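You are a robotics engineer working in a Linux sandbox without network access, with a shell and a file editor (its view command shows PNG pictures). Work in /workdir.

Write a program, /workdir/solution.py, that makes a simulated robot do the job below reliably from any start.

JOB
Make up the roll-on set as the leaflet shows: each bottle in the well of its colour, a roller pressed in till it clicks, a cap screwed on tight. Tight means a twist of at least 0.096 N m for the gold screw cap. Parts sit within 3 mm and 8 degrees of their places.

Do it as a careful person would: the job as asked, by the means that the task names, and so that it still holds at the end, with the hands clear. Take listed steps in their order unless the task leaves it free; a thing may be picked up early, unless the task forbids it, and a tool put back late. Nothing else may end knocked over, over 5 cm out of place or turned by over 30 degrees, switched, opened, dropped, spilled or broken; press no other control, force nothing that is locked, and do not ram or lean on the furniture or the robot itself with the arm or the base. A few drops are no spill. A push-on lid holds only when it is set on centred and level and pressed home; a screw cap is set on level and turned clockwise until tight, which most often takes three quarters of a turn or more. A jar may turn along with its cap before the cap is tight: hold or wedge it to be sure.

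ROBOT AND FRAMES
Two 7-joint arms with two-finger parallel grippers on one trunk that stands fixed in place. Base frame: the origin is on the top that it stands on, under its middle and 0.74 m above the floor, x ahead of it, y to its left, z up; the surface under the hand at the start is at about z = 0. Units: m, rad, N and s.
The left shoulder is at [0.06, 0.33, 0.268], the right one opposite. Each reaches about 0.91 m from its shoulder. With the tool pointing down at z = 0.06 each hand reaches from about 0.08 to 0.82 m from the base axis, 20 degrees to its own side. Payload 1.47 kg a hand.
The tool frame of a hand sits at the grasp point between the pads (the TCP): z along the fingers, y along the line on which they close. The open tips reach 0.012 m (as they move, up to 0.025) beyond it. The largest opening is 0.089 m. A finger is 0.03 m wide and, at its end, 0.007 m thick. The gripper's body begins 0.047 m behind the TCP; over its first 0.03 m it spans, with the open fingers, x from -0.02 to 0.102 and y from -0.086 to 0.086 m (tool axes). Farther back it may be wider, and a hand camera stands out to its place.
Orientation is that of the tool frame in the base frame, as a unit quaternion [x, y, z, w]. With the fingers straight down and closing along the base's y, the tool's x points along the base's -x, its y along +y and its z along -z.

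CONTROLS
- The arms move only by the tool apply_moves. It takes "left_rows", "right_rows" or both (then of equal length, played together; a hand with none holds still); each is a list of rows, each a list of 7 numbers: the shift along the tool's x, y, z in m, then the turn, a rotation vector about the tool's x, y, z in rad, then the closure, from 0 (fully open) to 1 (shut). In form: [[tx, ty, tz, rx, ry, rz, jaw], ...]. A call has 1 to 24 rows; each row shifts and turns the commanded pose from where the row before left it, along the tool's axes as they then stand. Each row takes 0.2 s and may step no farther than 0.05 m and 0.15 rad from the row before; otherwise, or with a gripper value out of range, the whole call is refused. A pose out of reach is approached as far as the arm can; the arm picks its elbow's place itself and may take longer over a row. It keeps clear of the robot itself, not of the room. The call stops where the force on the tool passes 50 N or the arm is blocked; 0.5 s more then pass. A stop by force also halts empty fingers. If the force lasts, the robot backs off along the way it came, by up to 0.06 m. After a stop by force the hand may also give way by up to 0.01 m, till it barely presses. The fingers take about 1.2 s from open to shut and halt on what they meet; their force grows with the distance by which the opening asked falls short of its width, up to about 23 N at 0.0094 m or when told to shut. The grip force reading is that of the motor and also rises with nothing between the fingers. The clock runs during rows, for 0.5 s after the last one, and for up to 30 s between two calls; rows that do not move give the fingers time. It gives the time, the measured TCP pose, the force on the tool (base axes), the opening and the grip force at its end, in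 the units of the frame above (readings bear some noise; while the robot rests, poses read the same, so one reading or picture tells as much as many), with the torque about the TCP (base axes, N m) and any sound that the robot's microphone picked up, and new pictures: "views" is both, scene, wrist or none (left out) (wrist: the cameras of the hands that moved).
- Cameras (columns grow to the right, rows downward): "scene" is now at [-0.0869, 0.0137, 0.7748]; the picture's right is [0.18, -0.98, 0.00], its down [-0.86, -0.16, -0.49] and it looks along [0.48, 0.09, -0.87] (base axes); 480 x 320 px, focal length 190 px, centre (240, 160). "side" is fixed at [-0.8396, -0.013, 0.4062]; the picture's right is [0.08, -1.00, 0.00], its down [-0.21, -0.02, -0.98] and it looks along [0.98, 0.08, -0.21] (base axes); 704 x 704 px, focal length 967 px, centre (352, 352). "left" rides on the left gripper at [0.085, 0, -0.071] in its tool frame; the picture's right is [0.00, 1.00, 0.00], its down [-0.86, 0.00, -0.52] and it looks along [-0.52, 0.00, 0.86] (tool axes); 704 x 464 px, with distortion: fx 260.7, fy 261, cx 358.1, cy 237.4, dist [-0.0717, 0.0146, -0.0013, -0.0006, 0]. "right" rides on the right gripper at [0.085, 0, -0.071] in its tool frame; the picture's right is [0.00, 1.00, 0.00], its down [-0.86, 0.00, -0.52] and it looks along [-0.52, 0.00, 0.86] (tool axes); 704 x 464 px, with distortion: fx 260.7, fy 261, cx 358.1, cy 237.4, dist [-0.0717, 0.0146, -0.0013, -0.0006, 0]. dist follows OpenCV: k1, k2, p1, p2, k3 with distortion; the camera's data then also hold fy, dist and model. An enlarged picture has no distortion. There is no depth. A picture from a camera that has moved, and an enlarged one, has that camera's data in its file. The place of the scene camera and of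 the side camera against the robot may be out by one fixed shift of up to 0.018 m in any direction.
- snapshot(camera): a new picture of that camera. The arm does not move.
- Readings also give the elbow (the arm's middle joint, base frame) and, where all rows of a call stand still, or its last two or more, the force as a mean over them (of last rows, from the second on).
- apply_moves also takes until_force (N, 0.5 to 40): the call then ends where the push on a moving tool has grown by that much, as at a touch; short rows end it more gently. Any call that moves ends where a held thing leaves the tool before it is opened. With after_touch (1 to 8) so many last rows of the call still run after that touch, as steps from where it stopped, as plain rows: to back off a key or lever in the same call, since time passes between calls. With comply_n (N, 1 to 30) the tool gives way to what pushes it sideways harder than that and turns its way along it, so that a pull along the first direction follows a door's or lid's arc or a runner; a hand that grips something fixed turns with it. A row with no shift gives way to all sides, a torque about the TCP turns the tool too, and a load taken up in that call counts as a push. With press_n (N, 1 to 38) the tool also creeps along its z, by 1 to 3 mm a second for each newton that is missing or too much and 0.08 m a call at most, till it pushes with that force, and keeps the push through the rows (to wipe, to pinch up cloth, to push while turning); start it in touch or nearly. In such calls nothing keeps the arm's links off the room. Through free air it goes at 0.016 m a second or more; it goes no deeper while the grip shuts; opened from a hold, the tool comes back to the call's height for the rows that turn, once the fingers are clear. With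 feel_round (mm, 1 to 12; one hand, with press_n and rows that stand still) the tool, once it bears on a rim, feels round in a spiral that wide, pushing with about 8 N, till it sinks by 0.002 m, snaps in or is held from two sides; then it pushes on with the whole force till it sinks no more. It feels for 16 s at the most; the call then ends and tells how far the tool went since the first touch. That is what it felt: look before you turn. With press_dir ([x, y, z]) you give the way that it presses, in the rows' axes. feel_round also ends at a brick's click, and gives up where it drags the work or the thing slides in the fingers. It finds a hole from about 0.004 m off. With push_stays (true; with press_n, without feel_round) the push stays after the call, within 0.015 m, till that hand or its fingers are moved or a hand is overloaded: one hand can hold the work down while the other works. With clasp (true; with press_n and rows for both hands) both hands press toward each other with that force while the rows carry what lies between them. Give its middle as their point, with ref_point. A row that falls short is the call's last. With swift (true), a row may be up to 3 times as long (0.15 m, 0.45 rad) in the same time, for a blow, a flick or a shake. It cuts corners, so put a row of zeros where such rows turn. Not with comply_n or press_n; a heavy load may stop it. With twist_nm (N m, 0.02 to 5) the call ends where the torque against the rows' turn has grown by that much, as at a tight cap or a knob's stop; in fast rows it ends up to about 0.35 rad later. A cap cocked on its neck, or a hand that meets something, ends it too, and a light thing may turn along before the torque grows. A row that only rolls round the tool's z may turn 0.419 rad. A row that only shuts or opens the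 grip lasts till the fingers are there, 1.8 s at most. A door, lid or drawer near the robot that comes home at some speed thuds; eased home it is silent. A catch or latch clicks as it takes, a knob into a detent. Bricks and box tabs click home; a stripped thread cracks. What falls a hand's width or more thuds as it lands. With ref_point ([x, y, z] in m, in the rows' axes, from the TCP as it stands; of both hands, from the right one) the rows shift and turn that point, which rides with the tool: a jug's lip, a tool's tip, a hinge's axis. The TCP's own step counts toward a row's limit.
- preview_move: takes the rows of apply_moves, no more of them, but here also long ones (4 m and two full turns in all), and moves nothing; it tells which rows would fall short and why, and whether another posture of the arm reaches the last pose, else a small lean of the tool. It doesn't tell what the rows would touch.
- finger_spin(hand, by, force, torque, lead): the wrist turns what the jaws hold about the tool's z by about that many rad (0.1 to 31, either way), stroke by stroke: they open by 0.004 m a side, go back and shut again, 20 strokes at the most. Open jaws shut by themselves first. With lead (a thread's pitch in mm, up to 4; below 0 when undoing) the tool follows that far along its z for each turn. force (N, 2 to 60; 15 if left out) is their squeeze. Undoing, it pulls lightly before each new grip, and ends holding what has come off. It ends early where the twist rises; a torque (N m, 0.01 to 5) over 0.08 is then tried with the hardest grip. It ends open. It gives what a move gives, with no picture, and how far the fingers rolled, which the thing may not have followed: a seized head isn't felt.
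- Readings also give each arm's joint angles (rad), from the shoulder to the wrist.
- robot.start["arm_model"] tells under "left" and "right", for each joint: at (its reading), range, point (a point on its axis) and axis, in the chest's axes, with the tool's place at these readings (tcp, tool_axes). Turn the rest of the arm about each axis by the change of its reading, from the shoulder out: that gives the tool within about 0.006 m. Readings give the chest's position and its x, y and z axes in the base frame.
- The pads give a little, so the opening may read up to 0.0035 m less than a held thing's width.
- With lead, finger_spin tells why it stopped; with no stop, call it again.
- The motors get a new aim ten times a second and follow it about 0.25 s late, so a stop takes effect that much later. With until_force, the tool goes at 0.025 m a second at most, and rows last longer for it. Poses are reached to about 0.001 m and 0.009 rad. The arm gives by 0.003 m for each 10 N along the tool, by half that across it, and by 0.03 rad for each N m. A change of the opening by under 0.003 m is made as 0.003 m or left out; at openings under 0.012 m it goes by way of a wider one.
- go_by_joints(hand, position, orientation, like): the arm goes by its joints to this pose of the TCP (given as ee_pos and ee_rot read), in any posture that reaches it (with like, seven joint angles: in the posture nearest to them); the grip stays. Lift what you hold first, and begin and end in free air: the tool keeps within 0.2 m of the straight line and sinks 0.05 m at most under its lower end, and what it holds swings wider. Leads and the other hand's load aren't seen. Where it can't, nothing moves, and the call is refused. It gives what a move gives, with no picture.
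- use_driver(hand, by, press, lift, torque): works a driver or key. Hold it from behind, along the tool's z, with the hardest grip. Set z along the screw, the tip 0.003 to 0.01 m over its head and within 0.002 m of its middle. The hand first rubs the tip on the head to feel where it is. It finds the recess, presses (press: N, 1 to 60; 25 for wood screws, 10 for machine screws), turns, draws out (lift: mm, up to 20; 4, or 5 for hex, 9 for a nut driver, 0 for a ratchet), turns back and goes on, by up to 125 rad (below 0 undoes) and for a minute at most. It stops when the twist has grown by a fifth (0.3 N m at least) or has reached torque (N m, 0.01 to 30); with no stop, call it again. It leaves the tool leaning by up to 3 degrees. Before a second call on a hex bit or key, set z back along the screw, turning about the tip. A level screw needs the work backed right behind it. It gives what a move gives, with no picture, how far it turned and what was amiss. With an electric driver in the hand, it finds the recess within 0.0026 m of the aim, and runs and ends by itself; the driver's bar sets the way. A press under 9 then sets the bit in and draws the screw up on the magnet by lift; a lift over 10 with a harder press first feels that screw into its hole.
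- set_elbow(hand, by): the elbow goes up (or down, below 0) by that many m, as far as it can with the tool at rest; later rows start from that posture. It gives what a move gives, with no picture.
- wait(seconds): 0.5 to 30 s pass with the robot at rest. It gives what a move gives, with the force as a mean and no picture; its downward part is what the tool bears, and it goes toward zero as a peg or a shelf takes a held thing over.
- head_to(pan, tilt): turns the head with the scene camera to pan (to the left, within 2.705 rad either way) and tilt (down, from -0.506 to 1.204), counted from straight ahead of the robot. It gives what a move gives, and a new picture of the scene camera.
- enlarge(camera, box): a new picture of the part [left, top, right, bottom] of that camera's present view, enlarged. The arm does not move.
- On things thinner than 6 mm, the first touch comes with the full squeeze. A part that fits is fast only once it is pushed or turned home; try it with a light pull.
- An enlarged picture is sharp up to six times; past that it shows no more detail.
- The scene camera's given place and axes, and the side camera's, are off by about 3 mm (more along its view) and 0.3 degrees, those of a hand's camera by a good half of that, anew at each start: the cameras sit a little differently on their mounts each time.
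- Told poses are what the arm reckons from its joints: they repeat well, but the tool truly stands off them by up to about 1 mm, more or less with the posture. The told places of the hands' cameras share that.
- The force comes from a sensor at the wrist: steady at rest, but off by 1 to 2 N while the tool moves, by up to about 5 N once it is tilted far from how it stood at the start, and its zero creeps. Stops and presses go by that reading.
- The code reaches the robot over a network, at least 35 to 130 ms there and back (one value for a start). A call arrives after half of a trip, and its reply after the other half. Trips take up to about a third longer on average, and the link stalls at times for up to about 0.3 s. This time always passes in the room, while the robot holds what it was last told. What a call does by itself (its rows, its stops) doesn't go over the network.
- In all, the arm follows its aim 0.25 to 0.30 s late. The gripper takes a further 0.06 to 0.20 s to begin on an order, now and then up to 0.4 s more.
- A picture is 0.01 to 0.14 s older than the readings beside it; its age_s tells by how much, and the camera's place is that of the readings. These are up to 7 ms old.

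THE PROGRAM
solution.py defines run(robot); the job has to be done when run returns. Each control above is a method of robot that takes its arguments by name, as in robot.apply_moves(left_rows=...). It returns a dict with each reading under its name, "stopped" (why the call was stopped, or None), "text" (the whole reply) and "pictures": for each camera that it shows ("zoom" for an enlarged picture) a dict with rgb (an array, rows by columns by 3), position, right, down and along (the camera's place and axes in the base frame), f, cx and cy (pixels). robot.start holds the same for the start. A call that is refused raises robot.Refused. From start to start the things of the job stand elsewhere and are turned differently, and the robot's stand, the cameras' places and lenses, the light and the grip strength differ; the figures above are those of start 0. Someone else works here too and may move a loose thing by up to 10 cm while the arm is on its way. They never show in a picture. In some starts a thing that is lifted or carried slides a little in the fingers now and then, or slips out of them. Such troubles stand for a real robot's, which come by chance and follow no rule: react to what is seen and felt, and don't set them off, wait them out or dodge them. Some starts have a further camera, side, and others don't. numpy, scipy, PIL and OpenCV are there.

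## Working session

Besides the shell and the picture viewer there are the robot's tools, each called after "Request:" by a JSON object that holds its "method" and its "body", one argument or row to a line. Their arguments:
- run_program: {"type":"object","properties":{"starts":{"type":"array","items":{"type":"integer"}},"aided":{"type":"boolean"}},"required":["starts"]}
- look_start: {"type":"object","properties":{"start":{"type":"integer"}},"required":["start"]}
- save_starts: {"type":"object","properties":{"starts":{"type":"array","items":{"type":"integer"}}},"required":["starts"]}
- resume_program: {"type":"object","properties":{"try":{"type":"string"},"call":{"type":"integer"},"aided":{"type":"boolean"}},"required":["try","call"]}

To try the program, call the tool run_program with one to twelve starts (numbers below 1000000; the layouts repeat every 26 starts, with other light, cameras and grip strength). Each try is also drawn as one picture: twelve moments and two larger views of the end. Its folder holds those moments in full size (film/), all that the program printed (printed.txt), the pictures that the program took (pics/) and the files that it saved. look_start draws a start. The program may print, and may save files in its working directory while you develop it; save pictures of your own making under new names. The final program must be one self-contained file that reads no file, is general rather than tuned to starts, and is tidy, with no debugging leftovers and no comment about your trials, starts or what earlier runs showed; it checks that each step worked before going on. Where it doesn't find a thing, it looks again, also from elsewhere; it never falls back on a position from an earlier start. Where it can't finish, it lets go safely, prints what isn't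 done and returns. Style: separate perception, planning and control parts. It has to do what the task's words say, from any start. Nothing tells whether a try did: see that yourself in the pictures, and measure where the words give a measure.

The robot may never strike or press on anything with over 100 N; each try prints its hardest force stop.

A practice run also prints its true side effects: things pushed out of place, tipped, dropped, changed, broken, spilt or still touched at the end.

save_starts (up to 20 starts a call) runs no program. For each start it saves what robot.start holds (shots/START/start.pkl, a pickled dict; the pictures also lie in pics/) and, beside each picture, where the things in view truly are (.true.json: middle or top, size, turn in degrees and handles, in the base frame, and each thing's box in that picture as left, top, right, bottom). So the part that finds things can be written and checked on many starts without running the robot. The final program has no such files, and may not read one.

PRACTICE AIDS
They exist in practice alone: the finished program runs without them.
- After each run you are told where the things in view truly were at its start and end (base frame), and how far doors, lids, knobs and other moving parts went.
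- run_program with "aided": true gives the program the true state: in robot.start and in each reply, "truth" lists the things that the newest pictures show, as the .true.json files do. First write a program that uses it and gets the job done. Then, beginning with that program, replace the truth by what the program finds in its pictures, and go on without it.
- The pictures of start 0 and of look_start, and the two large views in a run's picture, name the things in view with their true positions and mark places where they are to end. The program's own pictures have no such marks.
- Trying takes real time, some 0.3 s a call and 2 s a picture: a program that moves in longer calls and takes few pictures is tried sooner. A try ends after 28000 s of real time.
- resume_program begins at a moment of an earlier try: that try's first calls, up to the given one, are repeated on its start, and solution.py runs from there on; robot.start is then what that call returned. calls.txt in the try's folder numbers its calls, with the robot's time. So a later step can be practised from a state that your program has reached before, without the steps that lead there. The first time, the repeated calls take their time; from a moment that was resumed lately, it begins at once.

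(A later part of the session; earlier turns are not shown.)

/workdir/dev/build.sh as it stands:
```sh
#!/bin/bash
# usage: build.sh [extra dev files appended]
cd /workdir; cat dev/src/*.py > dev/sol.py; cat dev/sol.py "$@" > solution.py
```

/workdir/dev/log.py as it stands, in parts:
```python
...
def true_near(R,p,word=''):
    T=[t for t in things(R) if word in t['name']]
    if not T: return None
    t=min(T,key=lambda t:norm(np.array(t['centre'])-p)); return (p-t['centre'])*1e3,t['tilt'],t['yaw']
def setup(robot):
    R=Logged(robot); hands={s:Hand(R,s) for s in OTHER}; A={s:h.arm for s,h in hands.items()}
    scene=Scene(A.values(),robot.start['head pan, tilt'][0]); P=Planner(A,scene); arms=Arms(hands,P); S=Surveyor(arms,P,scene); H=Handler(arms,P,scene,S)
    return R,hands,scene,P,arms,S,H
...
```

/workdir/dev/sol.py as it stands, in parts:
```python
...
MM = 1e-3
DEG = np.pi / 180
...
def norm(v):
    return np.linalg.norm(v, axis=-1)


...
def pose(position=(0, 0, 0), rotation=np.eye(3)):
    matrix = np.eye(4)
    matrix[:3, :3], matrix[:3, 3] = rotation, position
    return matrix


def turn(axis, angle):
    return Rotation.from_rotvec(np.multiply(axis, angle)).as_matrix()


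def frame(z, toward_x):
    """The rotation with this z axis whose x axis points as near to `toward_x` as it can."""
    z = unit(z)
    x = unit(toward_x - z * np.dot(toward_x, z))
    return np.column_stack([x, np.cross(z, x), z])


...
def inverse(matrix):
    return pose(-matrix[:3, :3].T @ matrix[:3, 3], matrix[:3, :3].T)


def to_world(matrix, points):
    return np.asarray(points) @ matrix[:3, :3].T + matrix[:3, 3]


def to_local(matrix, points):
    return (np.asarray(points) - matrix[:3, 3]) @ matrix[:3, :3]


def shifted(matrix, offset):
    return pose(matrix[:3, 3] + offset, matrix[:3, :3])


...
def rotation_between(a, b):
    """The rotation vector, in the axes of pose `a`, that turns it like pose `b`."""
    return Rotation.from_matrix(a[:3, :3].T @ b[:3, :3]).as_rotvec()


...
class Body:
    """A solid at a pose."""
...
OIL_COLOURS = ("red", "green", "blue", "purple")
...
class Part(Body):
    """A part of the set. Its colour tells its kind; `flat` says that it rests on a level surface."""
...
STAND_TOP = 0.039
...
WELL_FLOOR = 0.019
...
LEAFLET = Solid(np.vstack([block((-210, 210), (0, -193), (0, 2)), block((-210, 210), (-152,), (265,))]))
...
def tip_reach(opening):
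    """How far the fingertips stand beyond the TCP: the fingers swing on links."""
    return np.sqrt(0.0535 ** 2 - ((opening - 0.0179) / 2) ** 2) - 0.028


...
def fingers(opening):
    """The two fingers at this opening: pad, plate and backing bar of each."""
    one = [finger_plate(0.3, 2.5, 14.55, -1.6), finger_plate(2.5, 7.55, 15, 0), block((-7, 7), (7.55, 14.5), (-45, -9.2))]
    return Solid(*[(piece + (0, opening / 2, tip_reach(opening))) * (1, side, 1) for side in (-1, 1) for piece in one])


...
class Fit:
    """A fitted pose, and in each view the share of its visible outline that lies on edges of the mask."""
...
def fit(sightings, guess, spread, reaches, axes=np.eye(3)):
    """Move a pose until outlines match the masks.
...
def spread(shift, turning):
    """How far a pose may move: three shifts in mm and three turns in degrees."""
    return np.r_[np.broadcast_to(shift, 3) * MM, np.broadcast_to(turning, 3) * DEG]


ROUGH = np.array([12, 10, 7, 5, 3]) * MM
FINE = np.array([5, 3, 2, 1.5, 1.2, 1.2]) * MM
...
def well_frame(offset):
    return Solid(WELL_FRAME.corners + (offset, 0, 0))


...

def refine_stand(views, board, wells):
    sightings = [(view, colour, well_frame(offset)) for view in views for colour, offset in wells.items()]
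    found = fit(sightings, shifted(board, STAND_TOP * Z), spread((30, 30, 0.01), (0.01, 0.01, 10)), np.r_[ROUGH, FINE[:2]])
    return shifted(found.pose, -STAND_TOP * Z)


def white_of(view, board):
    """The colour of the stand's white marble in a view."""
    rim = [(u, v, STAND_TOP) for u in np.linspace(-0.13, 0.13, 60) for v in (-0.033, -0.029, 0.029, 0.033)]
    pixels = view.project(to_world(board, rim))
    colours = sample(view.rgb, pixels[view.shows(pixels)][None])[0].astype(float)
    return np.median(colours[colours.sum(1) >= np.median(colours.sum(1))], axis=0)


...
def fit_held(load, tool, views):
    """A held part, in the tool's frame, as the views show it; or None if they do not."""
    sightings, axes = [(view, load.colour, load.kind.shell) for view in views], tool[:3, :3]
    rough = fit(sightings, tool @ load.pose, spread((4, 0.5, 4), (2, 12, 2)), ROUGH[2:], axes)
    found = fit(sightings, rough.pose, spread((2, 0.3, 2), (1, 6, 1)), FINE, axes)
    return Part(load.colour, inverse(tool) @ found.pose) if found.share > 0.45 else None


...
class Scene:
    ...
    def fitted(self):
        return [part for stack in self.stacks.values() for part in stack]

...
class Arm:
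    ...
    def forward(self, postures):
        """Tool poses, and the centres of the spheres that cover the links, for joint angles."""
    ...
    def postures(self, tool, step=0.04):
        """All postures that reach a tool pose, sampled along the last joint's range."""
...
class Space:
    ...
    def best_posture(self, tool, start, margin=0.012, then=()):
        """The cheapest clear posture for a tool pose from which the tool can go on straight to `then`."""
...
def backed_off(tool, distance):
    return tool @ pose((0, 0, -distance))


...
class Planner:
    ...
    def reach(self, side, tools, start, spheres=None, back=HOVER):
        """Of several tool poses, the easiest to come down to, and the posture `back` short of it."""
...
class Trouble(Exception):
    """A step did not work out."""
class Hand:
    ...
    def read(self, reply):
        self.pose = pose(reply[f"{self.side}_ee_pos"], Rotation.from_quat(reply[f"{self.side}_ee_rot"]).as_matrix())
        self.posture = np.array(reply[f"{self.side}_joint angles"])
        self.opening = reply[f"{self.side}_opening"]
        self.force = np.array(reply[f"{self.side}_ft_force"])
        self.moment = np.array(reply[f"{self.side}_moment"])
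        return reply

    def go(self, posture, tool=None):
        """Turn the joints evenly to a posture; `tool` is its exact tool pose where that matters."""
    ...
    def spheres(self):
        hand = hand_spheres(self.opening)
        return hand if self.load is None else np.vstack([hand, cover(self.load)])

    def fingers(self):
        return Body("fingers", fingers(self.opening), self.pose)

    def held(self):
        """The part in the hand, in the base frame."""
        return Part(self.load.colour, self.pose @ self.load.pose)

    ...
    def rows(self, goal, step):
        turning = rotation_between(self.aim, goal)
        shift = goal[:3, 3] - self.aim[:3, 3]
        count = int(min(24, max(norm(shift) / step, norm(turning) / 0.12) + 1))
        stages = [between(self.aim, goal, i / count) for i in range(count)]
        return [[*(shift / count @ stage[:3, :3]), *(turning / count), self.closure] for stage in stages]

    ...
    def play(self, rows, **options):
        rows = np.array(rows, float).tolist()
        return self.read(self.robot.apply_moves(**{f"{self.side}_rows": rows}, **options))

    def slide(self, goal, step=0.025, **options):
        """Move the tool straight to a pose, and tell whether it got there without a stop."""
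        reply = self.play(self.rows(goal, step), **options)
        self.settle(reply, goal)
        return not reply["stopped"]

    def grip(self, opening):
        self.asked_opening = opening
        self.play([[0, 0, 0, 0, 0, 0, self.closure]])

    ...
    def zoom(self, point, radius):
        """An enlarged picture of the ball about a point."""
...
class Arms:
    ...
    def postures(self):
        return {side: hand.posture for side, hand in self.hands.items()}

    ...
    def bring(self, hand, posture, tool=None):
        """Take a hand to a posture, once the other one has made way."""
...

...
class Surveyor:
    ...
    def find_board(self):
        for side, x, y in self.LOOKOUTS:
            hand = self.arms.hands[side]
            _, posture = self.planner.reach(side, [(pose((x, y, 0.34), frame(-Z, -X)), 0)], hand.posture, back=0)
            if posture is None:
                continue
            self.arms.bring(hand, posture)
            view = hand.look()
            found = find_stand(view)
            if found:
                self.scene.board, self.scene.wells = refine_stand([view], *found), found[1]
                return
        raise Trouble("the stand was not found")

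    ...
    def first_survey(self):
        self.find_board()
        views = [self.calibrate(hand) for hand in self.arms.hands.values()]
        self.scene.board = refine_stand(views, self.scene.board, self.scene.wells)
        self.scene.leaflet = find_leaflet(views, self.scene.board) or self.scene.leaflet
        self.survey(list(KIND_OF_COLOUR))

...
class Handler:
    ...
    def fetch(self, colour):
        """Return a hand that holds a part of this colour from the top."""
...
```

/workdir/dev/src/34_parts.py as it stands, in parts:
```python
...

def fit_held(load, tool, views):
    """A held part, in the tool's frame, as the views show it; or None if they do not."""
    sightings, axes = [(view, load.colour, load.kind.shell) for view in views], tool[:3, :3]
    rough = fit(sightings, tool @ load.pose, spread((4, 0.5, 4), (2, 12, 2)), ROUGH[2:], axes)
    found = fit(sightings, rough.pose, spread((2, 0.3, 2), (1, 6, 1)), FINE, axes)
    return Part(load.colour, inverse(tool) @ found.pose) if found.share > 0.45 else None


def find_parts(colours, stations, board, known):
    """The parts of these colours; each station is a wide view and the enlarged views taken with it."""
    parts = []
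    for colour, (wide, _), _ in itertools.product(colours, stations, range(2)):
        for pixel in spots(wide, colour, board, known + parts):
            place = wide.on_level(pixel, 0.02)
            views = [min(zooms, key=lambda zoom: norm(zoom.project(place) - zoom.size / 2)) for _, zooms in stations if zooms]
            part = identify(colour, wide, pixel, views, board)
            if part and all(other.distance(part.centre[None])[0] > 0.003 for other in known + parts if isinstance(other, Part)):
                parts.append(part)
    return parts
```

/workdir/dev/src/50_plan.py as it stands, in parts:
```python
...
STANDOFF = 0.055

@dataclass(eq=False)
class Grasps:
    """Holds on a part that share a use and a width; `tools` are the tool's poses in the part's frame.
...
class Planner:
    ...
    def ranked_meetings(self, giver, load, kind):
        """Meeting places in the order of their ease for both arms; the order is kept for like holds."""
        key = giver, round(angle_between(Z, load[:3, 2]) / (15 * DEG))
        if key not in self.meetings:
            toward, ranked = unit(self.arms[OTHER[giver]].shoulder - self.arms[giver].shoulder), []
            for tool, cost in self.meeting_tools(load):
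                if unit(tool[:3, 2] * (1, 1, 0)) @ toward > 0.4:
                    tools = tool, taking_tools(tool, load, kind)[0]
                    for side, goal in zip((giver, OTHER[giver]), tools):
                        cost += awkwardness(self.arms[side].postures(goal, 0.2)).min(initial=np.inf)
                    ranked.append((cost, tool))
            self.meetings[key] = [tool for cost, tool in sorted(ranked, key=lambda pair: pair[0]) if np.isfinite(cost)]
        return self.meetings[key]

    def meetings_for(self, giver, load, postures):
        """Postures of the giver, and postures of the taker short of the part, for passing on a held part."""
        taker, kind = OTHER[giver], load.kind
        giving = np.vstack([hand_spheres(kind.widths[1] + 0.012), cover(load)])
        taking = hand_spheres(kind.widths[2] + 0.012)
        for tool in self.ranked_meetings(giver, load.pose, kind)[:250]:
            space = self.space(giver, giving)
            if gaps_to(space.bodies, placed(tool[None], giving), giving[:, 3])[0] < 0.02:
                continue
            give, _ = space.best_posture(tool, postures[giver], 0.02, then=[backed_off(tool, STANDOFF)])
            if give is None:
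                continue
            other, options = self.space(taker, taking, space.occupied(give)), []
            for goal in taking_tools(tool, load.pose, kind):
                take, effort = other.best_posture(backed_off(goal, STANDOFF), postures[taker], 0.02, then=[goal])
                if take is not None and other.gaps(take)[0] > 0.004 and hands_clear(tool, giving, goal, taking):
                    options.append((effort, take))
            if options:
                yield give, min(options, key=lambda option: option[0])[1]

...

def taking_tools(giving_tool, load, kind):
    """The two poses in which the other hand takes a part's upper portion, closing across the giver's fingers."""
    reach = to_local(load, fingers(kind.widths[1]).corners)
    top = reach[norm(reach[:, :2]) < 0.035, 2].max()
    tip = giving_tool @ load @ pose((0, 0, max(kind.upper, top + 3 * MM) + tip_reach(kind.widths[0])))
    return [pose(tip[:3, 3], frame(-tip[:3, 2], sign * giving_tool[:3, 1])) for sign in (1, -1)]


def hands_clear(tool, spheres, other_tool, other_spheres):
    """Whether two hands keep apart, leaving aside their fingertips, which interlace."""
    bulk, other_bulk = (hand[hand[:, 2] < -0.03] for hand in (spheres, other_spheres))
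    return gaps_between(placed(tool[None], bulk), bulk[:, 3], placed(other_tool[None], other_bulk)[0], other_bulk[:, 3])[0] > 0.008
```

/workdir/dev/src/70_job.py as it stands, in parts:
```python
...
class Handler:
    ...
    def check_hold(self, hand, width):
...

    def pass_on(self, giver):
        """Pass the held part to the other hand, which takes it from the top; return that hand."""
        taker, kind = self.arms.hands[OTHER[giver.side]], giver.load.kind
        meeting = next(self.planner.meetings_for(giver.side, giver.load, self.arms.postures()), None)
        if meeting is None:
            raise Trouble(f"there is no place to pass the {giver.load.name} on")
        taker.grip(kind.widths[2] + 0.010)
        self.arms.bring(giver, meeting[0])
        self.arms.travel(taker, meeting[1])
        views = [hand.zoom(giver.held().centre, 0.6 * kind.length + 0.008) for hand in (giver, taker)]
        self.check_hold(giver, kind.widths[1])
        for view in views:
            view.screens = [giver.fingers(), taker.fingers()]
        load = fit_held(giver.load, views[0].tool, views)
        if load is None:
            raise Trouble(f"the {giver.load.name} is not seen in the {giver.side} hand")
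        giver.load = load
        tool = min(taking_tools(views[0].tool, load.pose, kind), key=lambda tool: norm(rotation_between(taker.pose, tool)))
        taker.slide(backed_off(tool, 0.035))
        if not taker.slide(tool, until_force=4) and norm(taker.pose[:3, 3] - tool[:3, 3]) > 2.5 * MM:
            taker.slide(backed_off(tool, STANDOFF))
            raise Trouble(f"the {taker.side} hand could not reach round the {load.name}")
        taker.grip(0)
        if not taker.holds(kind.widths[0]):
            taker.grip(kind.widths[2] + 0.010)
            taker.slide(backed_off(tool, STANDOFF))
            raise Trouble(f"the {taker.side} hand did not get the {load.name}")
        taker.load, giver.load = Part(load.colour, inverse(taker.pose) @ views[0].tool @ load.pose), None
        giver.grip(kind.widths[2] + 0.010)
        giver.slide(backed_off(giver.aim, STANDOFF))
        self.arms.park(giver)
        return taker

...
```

```bash
cd /workdir; python3 - <<'E'
import re
p='dev/src/32_find.py'; s=open(p).read()
old=s[s.index('def refine_stand'):s.index('def white_of')]
new='''def refine_stand(views, board, wells, close=False):
    """The board's pose from its well frames; a close view also tells how its height and level stand to the arm."""
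    sightings = [(view, colour, well_frame(offset)) for view in views for colour, offset in wells.items()]
    freedom = spread((10, 10, 1.5), (0.25, 0.25, 5)) if close else spread((30, 30, 0.01), (0.01, 0.01, 10))
    found = fit(sightings, shifted(board, STAND_TOP * Z), freedom, np.r_[ROUGH, FINE[:5 if close else 2]])
    return Fit(found.pose @ pose(-STAND_TOP * Z), found.shares)


'''
s=s.replace(old,new); open(p,'w').write(s)
p='dev/src/70_job.py'; s=open(p).read()
s=s.replace('refine_stand([view], *found), found[1]','refine_stand([view], *found).pose, found[1]').replace('refine_stand(views, self.scene.board, self.scene.wells)','refine_stand(views, self.scene.board, self.scene.wells).pose')
open(p,'w').write(s)
E
grep -n refine_stand dev/*.py | grep -v sol.py
cat > dev/src/75_fit.py <<'E'
class Fitter:
    """Does the leaflet's three steps: seats a bottle, presses a roller in, screws a cap on."""

    def __init__(self, arms, planner, scene, handler):
        self.arms, self.planner, self.scene, self.handler = arms, planner, scene, handler

    def line_up(self, hand, colour, height, rise):
        """Hover over a well and look; return the tool pose that puts the held part `height` over the bottle's middle."""
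        scene, kind = self.scene, hand.load.kind

        def tools(well):
            yaws = np.arange(0, 360, 30 if kind.round else 90) * DEG
            return [well @ pose(height * Z, turn(Z, yaw)) @ inverse(hand.load.pose) for yaw in yaws]

        rated = [(tool, 2 * tool[:3, 0] @ scene.board[:3, 1]) for tool in tools(scene.well(colour))]
        tool, posture = self.planner.reach(hand.side, rated, hand.posture, hand.spheres(), back=rise)
        if tool is None:
            raise Trouble(f"the {hand.side} hand cannot reach the {colour} well")
        self.arms.bring(hand, posture, backed_off(tool, rise))
        view = hand.zoom(hand.held().centre, 0.6 * kind.length + 0.008)
        view.screens = [hand.fingers()]
        load = fit_held(hand.load, view.tool, [view])
        if load is None:
            raise Trouble(f"the {hand.load.name} is not seen in the {hand.side} hand")
        print('  load', (load.centre - hand.load.centre) * 1e3, load.axis)
        hand.load = load
        view = hand.zoom(to_world(scene.well(colour), (0, 0, 0)), 0.075)
        view.screens = [hand.fingers(), hand.held(), *scene.fitted()]
        found = refine_stand([view], scene.board, scene.wells, close=True)
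        well = found.pose @ inverse(scene.board) @ scene.well(colour)
        print('  well', (well[:3, 3] - scene.well(colour)[:3, 3]) * 1e3, rotation_between(scene.board, found.pose) / DEG, np.round(found.shares, 2))
        scene.board = pose(found.pose[:3, 3] * (1, 1, 0), frame(Z, found.pose[:3, 0]))
        goal = pose(well[:3, 3], scene.board[:3, :3]) @ pose(height * Z) 
        goal = min(tools(pose(well[:3, 3], scene.board[:3, :3])), key=lambda other: norm(rotation_between(tool, other)))
        return goal

    def seat_bottle(self, colour):
        hand = self.handler.fetch(colour)
        goal = self.line_up(hand, colour, 0, 0.105)
        depth = STAND_TOP - WELL_FLOOR
        hand.slide(shifted(goal, (depth + 0.015) * Z))
        hand.slide(shifted(goal, (depth + 0.001) * Z), until_force=3)
        for _ in range(4):
            before = hand.pose[2, 3]
            hand.press(4 if before - goal[2, 3] > depth - 0.006 else 6, 12, comply_n=1)
            print('  press', (hand.pose[:3, 3] - goal[:3, 3]) * 1e3, hand.force)
            if hand.pose[2, 3] - goal[2, 3] < 2 * MM:
                break
        hand.load = None
        hand.grip(0.04)
        hand.slide(backed_off(hand.aim, 0.06))
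        self.scene.stacks[colour].append(Part(colour, self.scene.well(colour)))


E
python3 - <<'E'
p='/workdir/dev/src/60_control.py'; s=open(p).read()
s=s.replace('''    def grip(self, opening):''','''    def press(self, force, rows, **options):
        """Creep straight down, or push with this force, for so many rows."""
        reply = self.play([[0, 0, 0, 0, 0, 0, self.closure]] * rows, press_n=force, press_dir=(-self.pose[2, :3]).tolist(), **options)
        self.aim = self.pose
        return reply

    def grip(self, opening):''')
open(p,'w').write(s)
p='/workdir/dev/log.py'; s=open(p).read()
s+='''
def checkpoint(R,hands,scene,name):
    parts=lambda L:[(p.colour,p.pose,p.flat) for p in L]
    st=dict(start=getattr(R,'first',R.start),board=scene.board,wells=scene.wells,leaflet=scene.leaflet.pose,loose=parts(scene.loose),stacks={c:parts(L) for c,L in scene.stacks.items()},n=R.n,
        hands={s:dict(white=h.camera.white,offset=h.camera.offset,aim=h.aim,asked=h.asked_opening,load=h.load and (h.load.colour,h.load.pose)) for s,h in hands.items()})
    pickle.dump(st,open(f'ckpt_{name}.pkl','wb')); print('checkpoint',name,'call',R.n,'time',R.last['time'])
def restore(robot,path):
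    st=pickle.load(open('/workdir/runs/'+path+'.pkl','rb'))
    class Shim:
        start=st['start']; Refused=robot.Refused
        def __getattr__(self,n): return getattr(robot,n)
    R,hands,scene,P,arms,S,H=setup(Shim()); R.n=st['n']
    scene.board,scene.wells,scene.leaflet=st['board'],st['wells'],Body('leaflet',LEAFLET,st['leaflet'])
    scene.loose=[Part(*p) for p in st['loose']]; scene.stacks={c:[Part(*p) for p in L] for c,L in st['stacks'].items()}
    rep=robot.start if 'left_ee_pos' in robot.start else R.wait(seconds=0.5)
    for s,h in hands.items():
        d=st['hands'][s]; h.read(rep); h.camera.white,h.camera.offset,h.aim,h.asked_opening=d['white'],d['offset'],d['aim'],d['asked']; h.load=d['load'] and Part(*d['load'])
    return R,hands,scene,P,arms,S,H
'''
open(p,'w').write(s)
E
cat > dev/e7.py <<'E'
def run(robot):
    R,hands,scene,P,arms,S,H=setup(robot); F=Fitter(arms,P,scene,H)
    S.first_survey()
    print('survey',R.n,R.last['time'],scene.leaflet.name,[p.colour for p in scene.loose])
    for colour in OIL_COLOURS:
        print(colour); F.seat_bottle(colour)
        checkpoint(R,hands,scene,colour)
    hand=H.fetch('pale'); checkpoint(R,hands,scene,'roller')
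    goal=F.line_up(hand,'green',0.036,0.05); print(goal)
    checkpoint(R,hands,scene,'hover')
E
dev/build.sh dev/log.py dev/e7.py
```

```text
dev/e5.py:15:        b=refine_stand([w],scene.board,scene.wells); print('board',(b[:3,3]-scene.board[:3,3])*1e3,rotation_between(scene.board,b)/DEG)
dev/t10.py:19:    board=refine_stand(V,board,wells); lf=find_leaflet(V,board)
dev/t16.py:16:    board,wells=find_stand(V[0]); board=refine_stand(V,board,wells); lf=find_leaflet(V,board)
dev/t23.py:16:    board,wells=find_stand(V[0]); board=refine_stand(V,board,wells); lf=find_leaflet(V,board)
```

Request:
{"method": "run_program", "body": {
  "starts": [0],
  "aided": true
}}

```text
start 0: the program crashed; ended at 82 s after 80 calls; force stops 0; side effects: none; picture: runs/016_start0/film.png
truly, at the start (base frame, m): purple roll-on bottle middle [0.515, 0.125, 0.014], turned -111.0 degrees; blue roll-on bottle middle [0.506, 0.377, 0.042], turned -155.0 degrees; green roll-on bottle middle [0.197, -0.107, 0.042], turned 68.0 degrees; red roll-on bottle middle [0.392, 0.03, 0.014], turned 139.0 degrees; roller ball insert middle [0.55, 0.215, 0.008], turned 30.0 degrees; roller ball insert middle [0.393, 0.312, 0.009], turned -177.0 degrees; roller ball insert middle [0.317, -0.034, 0.009], turned -140.0 degrees; roller ball insert middle [0.168, -0.159, 0.008], turned -6.0 degrees; gold screw cap middle [0.587, 0.378, 0.022], turned 45.0 degrees; gold screw cap middle [0.603, 0.307, 0.022], turned -43.0 degrees; gold screw cap middle [0.139, 0.074, 0.016], turned 107.0 degrees; gold screw cap middle [0.114, -0.066, 0.022], turned -118.0 degrees; roll-on set leaflet middle [0.556, -0.018, 0.133], turned -134.0 degrees; marble oil stand middle [0.339, 0.134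, 0.024], turned -135.0 degrees; roll-on board middle [0.339, 0.134, 0.011], turned -135.0 degrees
truly, at the end (base frame, m): purple roll-on bottle middle [0.515, 0.125, 0.014], turned -111.0 degrees; blue roll-on bottle middle [0.506, 0.377, 0.042], turned -155.0 degrees; green roll-on bottle middle [0.197, -0.107, 0.042], turned 68.0 degrees; red roll-on bottle middle [0.272, 0.066, 0.052], turned 45.0 degrees; roller ball insert middle [0.55, 0.215, 0.008], turned 30.0 degrees; roller ball insert middle [0.393, 0.312, 0.009], turned -177.0 degrees; roller ball insert middle [0.317, -0.034, 0.009], turned -140.0 degrees; roller ball insert middle [0.168, -0.159, 0.008], turned -6.0 degrees; gold screw cap middle [0.587, 0.378, 0.022], turned 45.0 degrees; gold screw cap middle [0.603, 0.307, 0.022], turned -43.0 degrees; gold screw cap middle [0.139, 0.074, 0.016], turned 107.0 degrees; gold screw cap middle [0.114, -0.066, 0.022], turned -118.0 degrees; marble oil stand middle [0.339, 0.134, 0.024], turned -135.0 degrees; roll-on board middle [0.339, 0.134, 0.011], turned -135.0 degrees; roll-on set leaflet middle [0.556, -0.018, 0.133], turned -134.0 degrees
survey 50 23.7 leaflet ['red', 'green', 'blue', 'purple', 'pale', 'pale', 'pale', 'pale', 'gold', 'gold', 'gold', 'gold']
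red
  load [ 0.259  -0.2037  0.9988] [ 0.0092 -0.0047 -0.9999]
  well [-0.8875 -2.4189  1.7134] [ 0.0951  0.0433 -0.0362] [0.99 0.99 0.96 0.  ]
  press [-0.5552  1.0188  9.397 ] [-0.1  0.  -0.3]
  press [-0.6552  0.7188 -0.403 ] [0.3 1.1 6.5]
Traceback (most recent call last):
  File "solution.py", line 1702, in run
    checkpoint(R,hands,scene,colour)
    ~~~~~~~~~~^^^^^^^^^^^^^^^^^^^^^^
  File "solution.py", line 1683, in checkpoint
    pickle.dump(st,open(f'ckpt_{name}.pkl','wb')); print('checkpoint',name,'call',R.n,'time',R.last['time'])
    ~~~~~~~~~~~^^^^^^^^^^^^^^^^^^^^^^^^^^^^^^^^^^
AttributeError: Can't get local object 'Logged.__getattr__.<locals>.call'
```

```bash
cd /workdir; sed -i "s/getattr(R,'first',R.start)/R.start/" dev/log.py; sed -i 's/board=refine_stand(V,board,wells)/board=refine_stand(V,board,wells).pose/' dev/t23.py; dev/build.sh dev/log.py dev/e7.py
```

```text
(no output)
```

Request:
{"method": "run_program", "body": {
  "starts": [0],
  "aided": true
}}

```text
start 0: the program crashed; ended at 201 s after 156 calls; force stops 0; side effects: oils roller is still touched; picture: runs/017_start0/film.png
truly, at the start (base frame, m): purple roll-on bottle middle [0.515, 0.125, 0.014], turned -111.0 degrees; blue roll-on bottle middle [0.506, 0.377, 0.042], turned -155.0 degrees; green roll-on bottle middle [0.197, -0.107, 0.042], turned 68.0 degrees; red roll-on bottle middle [0.392, 0.03, 0.014], turned 139.0 degrees; roller ball insert middle [0.55, 0.215, 0.008], turned 30.0 degrees; roller ball insert middle [0.393, 0.312, 0.009], turned -177.0 degrees; roller ball insert middle [0.317, -0.034, 0.009], turned -140.0 degrees; roller ball insert middle [0.168, -0.159, 0.008], turned -6.0 degrees; gold screw cap middle [0.587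, 0.378, 0.022], turned 45.0 degrees; gold screw cap middle [0.603, 0.307, 0.022], turned -43.0 degrees; gold screw cap middle [0.139, 0.074, 0.016], turned 107.0 degrees; gold screw cap middle [0.114, -0.066, 0.022], turned -118.0 degrees; roll-on set leaflet middle [0.556, -0.018, 0.133], turned -134.0 degrees; marble oil stand middle [0.339, 0.134, 0.024], turned -135.0 degrees; roll-on board middle [0.339, 0.134, 0.011], turned -135.0 degrees
truly, at the end (base frame, m): purple roll-on bottle middle [0.408, 0.202, 0.052], turned 135.0 degrees; blue roll-on bottle middle [0.363, 0.157, 0.052], turned 135.0 degrees; green roll-on bottle middle [0.317, 0.112, 0.052], turned 135.0 degrees; red roll-on bottle middle [0.271, 0.066, 0.052], turned 45.0 degrees; roller ball insert middle [0.55, 0.215, 0.008], turned 30.0 degrees; roller ball insert middle [0.393, 0.312, 0.009], turned -173.0 degrees; roller ball insert middle [0.268, 0.198, 0.109], turned -22.0 degrees; roller ball insert middle [0.168, -0.159, 0.008], turned -6.0 degrees; gold screw cap middle [0.587, 0.378, 0.022], turned 45.0 degrees; gold screw cap middle [0.603, 0.306, 0.022], turned -43.0 degrees; gold screw cap middle [0.139, 0.074, 0.016], turned 107.0 degrees; gold screw cap middle [0.114, -0.066, 0.022], turned -118.0 degrees; marble oil stand middle [0.339, 0.134, 0.024], turned -135.0 degrees; roll-on board middle [0.339, 0.134, 0.011], turned -135.0 degrees; roll-on set leaflet middle [0.556, -0.018, 0.133], turned -134.0 degrees
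survey 49 23.8 leaflet ['red', 'green', 'blue', 'purple', 'pale', 'pale', 'pale', 'pale', 'gold', 'gold', 'gold', 'gold']
red
  load [ 0.3636 -0.2835  0.4007] [ 0.004  -0.0027 -1.    ]
  well [-0.7722 -2.8052  1.4895] [0.0692 0.0155 0.2226] [0.99 0.99 0.97 0.  ]
  press [-0.6874  1.113   8.5357] [-0.1  0.  -0.4]
  press [-0.7874  0.213   0.0357] [0.9 0.1 4.4]
checkpoint red call 78 time 80.2
green
  load [-0.1836 -0.0234 -1.0114] [ 0.0033 -0.0051 -1.    ]
  well [0.2994 0.1702 1.4726] [ 0.0948  0.0168 -0.0577] [0.99 0.98 0.98 0.98]
  press [-1.4002  1.801  14.1776] [ 0.4 -0.8 -0.1]
  press [-0.6002  1.001  -0.8224] [-1.5  1.3  6. ]
checkpoint green call 94 time 104.4
blue
  load [-0.0328 -0.1175 -0.5938] [ 0.0072  0.0086 -0.9999]
  well [ 0.3307 -0.2756  1.6428] [-0.0118 -0.0566 -0.0113] [0.99 0.99 0.98 0.97]
  press [-0.7867  0.261   9.5903] [ 0.   0.  -0.5]
  press [-0.2867  0.961  -0.7097] [0.5 0.4 5.9]
checkpoint blue call 110 time 127.2
purple
  load [ 0.1239 -0.058   0.7509] [ 0.0182 -0.0006 -0.9998]
  well [0.7088 0.0445 1.8345] [ 0.0458 -0.0372 -0.0992] [0.   0.97 0.95 0.97]
  press [-1.0269  0.1568 15.0139] [ 0.1 -0.4 -0.3]
  press [-1.0269  0.3568 -0.0861] [-1.2  0.3  4.7]
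checkpoint purple call 141 time 177.7
Traceback (most recent call last):
  File "solution.py", line 1703, in run
    hand=H.fetch('pale'); checkpoint(R,hands,scene,'roller')
  File "solution.py", line 1500, in fetch
    return self.pass_on(hand)
           ~~~~~~~~~~~~^^^^^^
  File "solution.py", line 1553, in pass_on
    raise Trouble(f"the {giver.load.name} is not seen in the {giver.side} hand")
<run_path>.Trouble: the pale roller is not seen in the left hand
```

```bash
cd /workdir; cat dev/mont.py; ls runs/017_start0/pics | tail -12; tail -18 runs/017_start0/calls.txt | cut -c1-200
```

```text
import sys,cv2,numpy as np
def mont(files,out,cols=2,scale=1.0):
    ims=[cv2.imread(f) if isinstance(f,str) else f for f in files]
    ims=[cv2.resize(i,None,fx=scale,fy=scale,interpolation=cv2.INTER_AREA if scale<1 else cv2.INTER_CUBIC) for i in ims]
    h=max(i.shape[0] for i in ims);w=max(i.shape[1] for i in ims)
    rows=(len(ims)+cols-1)//cols
    M=np.zeros((rows*h,cols*w,3),np.uint8)
    for k,i in enumerate(ims):
        M[k//cols*h:k//cols*h+i.shape[0],k%cols*w:k%cols*w+i.shape[1]]=i
    cv2.imwrite(out,M)
if __name__=='__main__':
    mont(sys.argv[4:],sys.argv[1],int(sys.argv[2]),float(sys.argv[3]))
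148_zoom.json
148_zoom.png
159_zoom.json
159_zoom.png
160_zoom.json
160_zoom.png
170_zoom.json
170_zoom.png
183_zoom.json
183_zoom.png
184_zoom.json
184_zoom.png
139 174.9 s apply_moves
140 176.5 s apply_moves
141 177.7 s apply_moves
142 179.0 s apply_moves
143 180.7 s go_by_joints
144 180.7 s enlarge
145 181.8 s apply_moves
146 184.4 s apply_moves
147 185.8 s apply_moves
148 187.8 s apply_moves
149 192.6 s apply_moves
150 193.6 s go_by_joints
151 195.4 s go_by_joints
152 196.3 s go_by_joints
153 199.2 s go_by_joints
154 200.7 s go_by_joints
155 200.7 s enlarge
156 200.8 s enlarge
```

```bash
cd /workdir; python3 dev/mont.py dev/m1.png 2 0.7 runs/017_start0/pics/{160,170,183,184}_zoom.png
```

```text
(no output)
```

View /workdir/dev/m1.png

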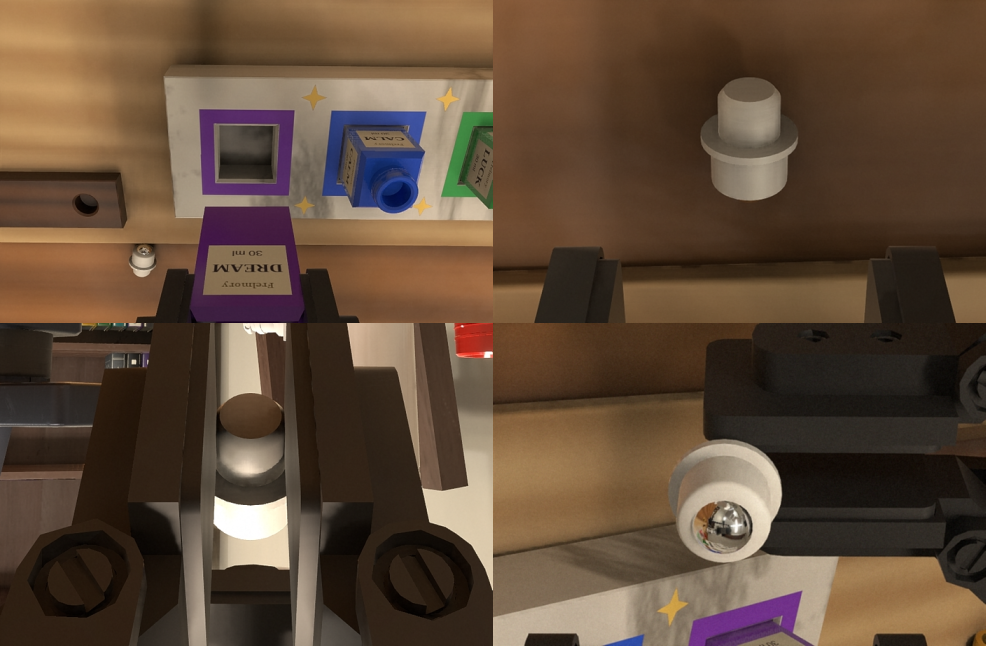

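```bash
cd /workdir; python3 - <<'E'
p='dev/src/34_parts.py'; s=open(p).read()
old=s[s.index('def fit_held'):s.index('def find_parts')]
new='''def fit_held(part, tool, views, sideways):
    """A part that a tool holds, as the views show it; or None. It may have slid or swung between the pads."""
    sightings, axes = [(view, part.colour, part.kind.shell) for view in views], tool[:3, :3]
    rough = fit(sightings, part.pose, spread((4, sideways, 4), (2, 12, 2)), ROUGH[2:], axes)
    start = shifted(rough.pose, (part.centre - rough.pose[:3, 3]) / 2)
    found = fit(sightings, rough.pose, spread((2, sideways, 2), (1, 6, 1)), FINE, axes)
    print('   held', np.round(found.shares, 2), (found.pose[:3, 3] - part.centre) @ axes * 1e3)
    return Part(part.colour, found.pose) if min(found.shares) > 0.45 else None


'''
s=s.replace(old,new); open(p,'w').write(s)

p='dev/src/50_plan.py'; s=open(p).read()
s=s.replace('''@dataclass(eq=False)
class Pick:''','''def short_of(tool):
    """Where a taking hand waits: back and to one side, so that its camera sees the part from two ways as it comes."""
    return tool @ pose((-0.025, 0, -STANDOFF))


@dataclass(eq=False)
class Pick:''')
s=s.replace("other.best_posture(backed_off(goal, STANDOFF), postures[taker]","other.best_posture(short_of(goal), postures[taker]")
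s=s.replace("taking_tools(tool, load, kind)[0]","taking_tools(tool, tool @ load, kind)[0]").replace("for goal in taking_tools(tool, load.pose, kind)","for goal in taking_tools(tool, tool @ load.pose, kind)")
old=s[s.index('def taking_tools'):s.index('def hands_clear')]
new='''def taking_tools(giving_tool, held, kind):
    """The two poses in which the other hand takes a part's upper portion, closing across the giver's fingers."""
    reach = to_local(held, to_world(giving_tool, fingers(kind.widths[1]).corners))
    top = reach[norm(reach[:, :2]) < 0.035, 2].max()
    tip = held @ pose((0, 0, max(kind.upper, top + 3 * MM) + tip_reach(kind.widths[0])))
    return [pose(tip[:3, 3], frame(-tip[:3, 2], sign * giving_tool[:3, 1])) for sign in (1, -1)]


'''
s=s.replace(old,new); open(p,'w').write(s)

p='dev/src/70_job.py'; s=open(p).read()
old=s[s.index('        views = [hand.zoom(giver.held().centre'):s.index('        if not taker.slide(tool, until_force=4) and norm(taker')]
new='''        part, views = giver.held(), []
        for _ in range(2):
            views.append(taker.zoom(part.centre, 0.6 * kind.length + 0.008))
            views[-1].screens = [giver.fingers(), taker.fingers()]
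            self.check_hold(giver, kind.widths[1])
            part = fit_held(giver.held(), giver.pose, views, sideways=1.5)
            if part is None:
                raise Trouble(f"the {giver.load.name} is not seen in the {giver.side} hand")
            tool = min(taking_tools(giver.pose, part.pose, kind), key=lambda tool: norm(rotation_between(taker.pose, tool)))
            taker.slide(backed_off(tool, kind.length / 2 - kind.upper + 0.008))
'''
s=s.replace(old,new)
s=s.replace("could not reach round the {load.name}","could not reach round the {part.name}").replace("did not get the {load.name}","did not get the {part.name}")
s=s.replace("Part(load.colour, inverse(taker.pose) @ views[0].tool @ load.pose), None","Part(part.colour, inverse(tool) @ part.pose), None")
open(p,'w').write(s)

p='dev/src/75_fit.py'; s=open(p).read()
s=s.replace('''        load = fit_held(hand.load, view.tool, [view])
        if load is None:''','''        held = fit_held(hand.held(), hand.pose, [view], sideways=0.3)
        if held is None:''').replace('''        print('  load', (load.centre - hand.load.centre) * 1e3, load.axis)
        hand.load = load
''','''        hand.load = Part(held.colour, inverse(hand.pose) @ held.pose)
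        print('  load', hand.load.centre * 1e3, hand.load.axis)
''').replace("        goal = pose(well[:3, 3], scene.board[:3, :3]) @ pose(height * Z) \n","")
open(p,'w').write(s)
E
cat > dev/e7.py <<'E'
def run(robot):
    R,hands,scene,P,arms,S,H=restore(robot,'017_start0/ckpt_purple'); F=Fitter(arms,P,scene,H)
    hand=H.fetch('pale'); checkpoint(R,hands,scene,'roller'); print(hand.opening,true_near(R,hand.held().centre,'ball'))
    goal=F.line_up(hand,'green',0.036,0.05); print(goal); print(true_near(R,hand.held().centre,'ball'))
    checkpoint(R,hands,scene,'hover')
E
dev/build.sh dev/log.py dev/e7.py
```

```text
(no output)
```

Request:
{"method": "resume_program", "body": {
  "try": "017_start0",
  "call": 141,
  "aided": true
}}

```text
start 0: the program crashed; ended at 210 s after 22 calls; force stops 0; side effects: oils roller is still touched; picture: runs/018_start0/film.png
truly, at the start (base frame, m): purple roll-on bottle middle [0.515, 0.125, 0.014], turned -111.0 degrees; blue roll-on bottle middle [0.506, 0.377, 0.042], turned -155.0 degrees; green roll-on bottle middle [0.197, -0.107, 0.042], turned 68.0 degrees; red roll-on bottle middle [0.392, 0.03, 0.014], turned 139.0 degrees; roller ball insert middle [0.55, 0.215, 0.008], turned 30.0 degrees; roller ball insert middle [0.393, 0.312, 0.009], turned -177.0 degrees; roller ball insert middle [0.317, -0.034, 0.009], turned -140.0 degrees; roller ball insert middle [0.168, -0.159, 0.008], turned -6.0 degrees; gold screw cap middle [0.587, 0.378, 0.022], turned 45.0 degrees; gold screw cap middle [0.603, 0.307, 0.022], turned -43.0 degrees; gold screw cap middle [0.139, 0.074, 0.016], turned 107.0 degrees; gold screw cap middle [0.114, -0.066, 0.022], turned -118.0 degrees; roll-on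 set leaflet middle [0.556, -0.018, 0.133], turned -134.0 degrees; marble oil stand middle [0.339, 0.134, 0.024], turned -135.0 degrees; roll-on board middle [0.339, 0.134, 0.011], turned -135.0 degrees
truly, at the end (base frame, m): purple roll-on bottle middle [0.408, 0.202, 0.052], turned 135.0 degrees; blue roll-on bottle middle [0.363, 0.157, 0.052], turned 135.0 degrees; green roll-on bottle middle [0.317, 0.112, 0.052], turned 135.0 degrees; red roll-on bottle middle [0.271, 0.066, 0.052], turned 45.0 degrees; roller ball insert middle [0.55, 0.215, 0.008], turned 30.0 degrees; roller ball insert middle [0.393, 0.312, 0.009], turned -173.0 degrees; roller ball insert middle [0.269, 0.198, 0.111], turned -19.0 degrees; roller ball insert middle [0.168, -0.159, 0.008], turned -6.0 degrees; gold screw cap middle [0.587, 0.378, 0.022], turned 45.0 degrees; gold screw cap middle [0.603, 0.306, 0.022], turned -43.0 degrees; gold screw cap middle [0.139, 0.074, 0.016], turned 107.0 degrees; gold screw cap middle [0.114, -0.066, 0.022], turned -118.0 degrees; marble oil stand middle [0.339, 0.134, 0.024], turned -135.0 degrees; roll-on board middle [0.339, 0.134, 0.011], turned -135.0 degrees; roll-on set leaflet middle [0.556, -0.018, 0.133], turned -134.0 degrees
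   held [0.76] [-4.4553 -0.8411  0.1829]
   held [0.77 0.59] [-3.0725 -0.4625  0.3572]
checkpoint roller call 162 time 209.5
0.0145 (array([-0.9466, -0.2017,  0.8093]), 45, -19.0)
Traceback (most recent call last):
  File "solution.py", line 1287, in go
    reply = self.read(self.robot.go_by_joints(
                      ~~~~~~~~~~~~~~~~~~~~~~~^
  File "solution.py", line 1663, in call
    rep=f(**k)
Refused: it found no way there; nothing moved

During handling of the above exception, another exception occurred:

Traceback (most recent call last):
  File "solution.py", line 1705, in run
    goal=F.line_up(hand,'green',0.036,0.05); print(goal); print(true_near(R,hand.held().centre,'ball'))
  File "solution.py", line 1619, in line_up
    self.arms.bring(hand, posture, backed_off(tool, rise))
    ~~~~~~~~~~~~~~~^^^^^^^^^^^^^^^^^^^^^^^^^^^^^^^^^^^^^^^
  File "solution.py", line 1387, in bring
    self.travel(hand, posture, tool)
    ~~~~~~~~~~~^^^^^^^^^^^^^^^^^^^^^
  File "solution.py", line 1379, in travel
    hand.go(posture, tool)
    ~~~~~~~^^^^^^^^^^^^^^^
  File "solution.py", line 1291, in go
    raise Trouble(f"the {self.side} arm refused a move: {refusal}")
<run_path>.Trouble: the right arm refused a move: it found no way there; nothing moved
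```

```bash
cd /workdir; ls runs/018_start0 runs/018_start0/pics; tail -24 runs/018_start0/calls.txt | cut -c1-200; python3 - <<'E'
import pickle
st=pickle.load(open('runs/018_start0/ckpt_roller.pkl','rb'))
print(st['hands'])
E
python3 dev/mont.py dev/m1.png 2 0.7 $(ls runs/018_start0/pics/*zoom.png | tail -2) $(ls runs/018_start0/film/* | tail -2)
```

```text
runs/018_start0:
calls.txt
ckpt_roller.pkl
film
film.png
pics
printed.txt
solution.py

runs/018_start0/pics:
171_zoom.json
171_zoom.png
183_zoom.json
183_zoom.png
185_zoom.json
185_zoom.png
139 174.9 s apply_moves
140 176.5 s apply_moves
141 177.7 s apply_moves
142 179.0 s apply_moves
143 180.6 s go_by_joints
144 180.7 s enlarge
145 181.9 s apply_moves
146 184.5 s apply_moves
147 185.9 s apply_moves
148 187.9 s apply_moves
149 191.9 s apply_moves
150 192.9 s go_by_joints
151 194.7 s go_by_joints
152 195.7 s go_by_joints
153 198.7 s go_by_joints
154 198.8 s enlarge
155 199.9 s apply_moves
156 199.9 s enlarge
157 200.8 s apply_moves
158 202.3 s apply_moves
159 203.7 s apply_moves
160 204.9 s apply_moves
161 206.1 s apply_moves
162 209.5 s go_by_joints
{'left': {'white': array([207., 187., 160.]), 'offset': array([ 0.00015031, -0.00066642, -0.00152032]), 'aim': array([[-9.84807753e-01, -1.73648178e-01,  9.06767497e-17,
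         3.25998093e-01],
       [-1.73648178e-01,  9.84807753e-01,  6.64202218e-17,
         3.76985008e-01],
       [-1.02667412e-16,  5.38416736e-17, -1.00000000e+00,
         3.60000000e-01],
       [ 0.00000000e+00,  0.00000000e+00,  0.00000000e+00,
         1.00000000e+00]]), 'asked': 0.027999999999999997, 'load': None}, 'right': {'white': array([176., 160., 139.]), 'offset': array([0.00129136, 0.00079206, 0.00058997]), 'aim': array([[-0.86893357,  0.34112435,  0.35859257,  0.25957314],
       [ 0.49489168,  0.58999268,  0.63795835,  0.18231012],
       [ 0.00605614,  0.73180791, -0.68148405,  0.1288388 ],
       [ 0.        ,  0.        ,  0.        ,  1.        ]]), 'asked': 0, 'load': ('pale', array([[ 1.47864631e-03, -9.99998907e-01,  2.05662775e-17,
        -2.77555756e-17],
       [-9.99998907e-01, -1.47864631e-03,  3.59125449e-17,
         0.00000000e+00],
       [-1.47317724e-16, -2.67105348e-16, -1.00000000e+00,
         2.44644508e-02],
       [ 0.00000000e+00,  0.00000000e+00,  0.00000000e+00,
         1.00000000e+00]]))}}
```

View /workdir/dev/m1.png

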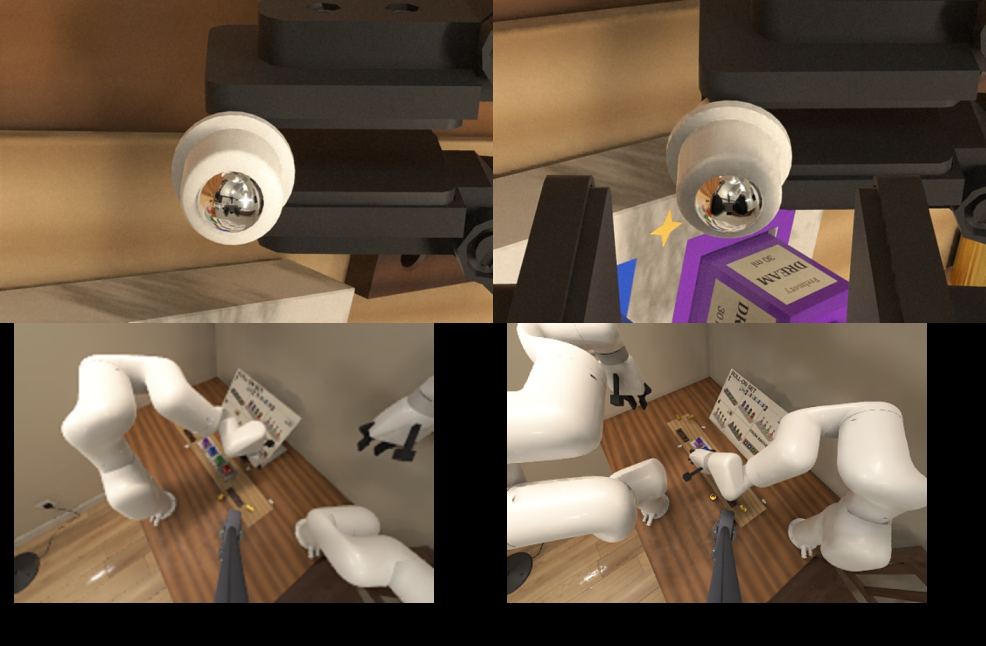

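```bash
cd /workdir; cat > dev/e7.py <<'E'
def run(robot):
    R,hands,scene,P,arms,S,H=restore(robot,'018_start0/ckpt_roller'); F=Fitter(arms,P,scene,H)
    hand=hands['right']; go=hand.go
    def probe(posture,tool=None):
        print('from',hand.posture,hand.pose[:3,3],'to',posture,hand.arm.tool(posture)[:3,3]); print('low',hand.arm.low,hand.arm.high)
        q0=hand.posture.copy()
        print('tips',hand.arm.forward(np.linspace(q0,posture,6))[0][:,:3,3])
        try: return go(posture,tool)
        except Trouble as e: print(e)
        for share in (0.25,0.5,0.75,1):
            try: go(q0+share*(posture-q0),tool if share==1 else None); print(share,'ok',hand.posture)
            except Trouble as e: print(share,e)
    hand.go=probe
    goal=F.line_up(hand,'green',0.036,0.05); print(goal); print(true_near(R,hand.held().centre,'ball'))
    checkpoint(R,hands,scene,'hover')
E
dev/build.sh dev/log.py dev/e7.py
```

```text
(no output)
```

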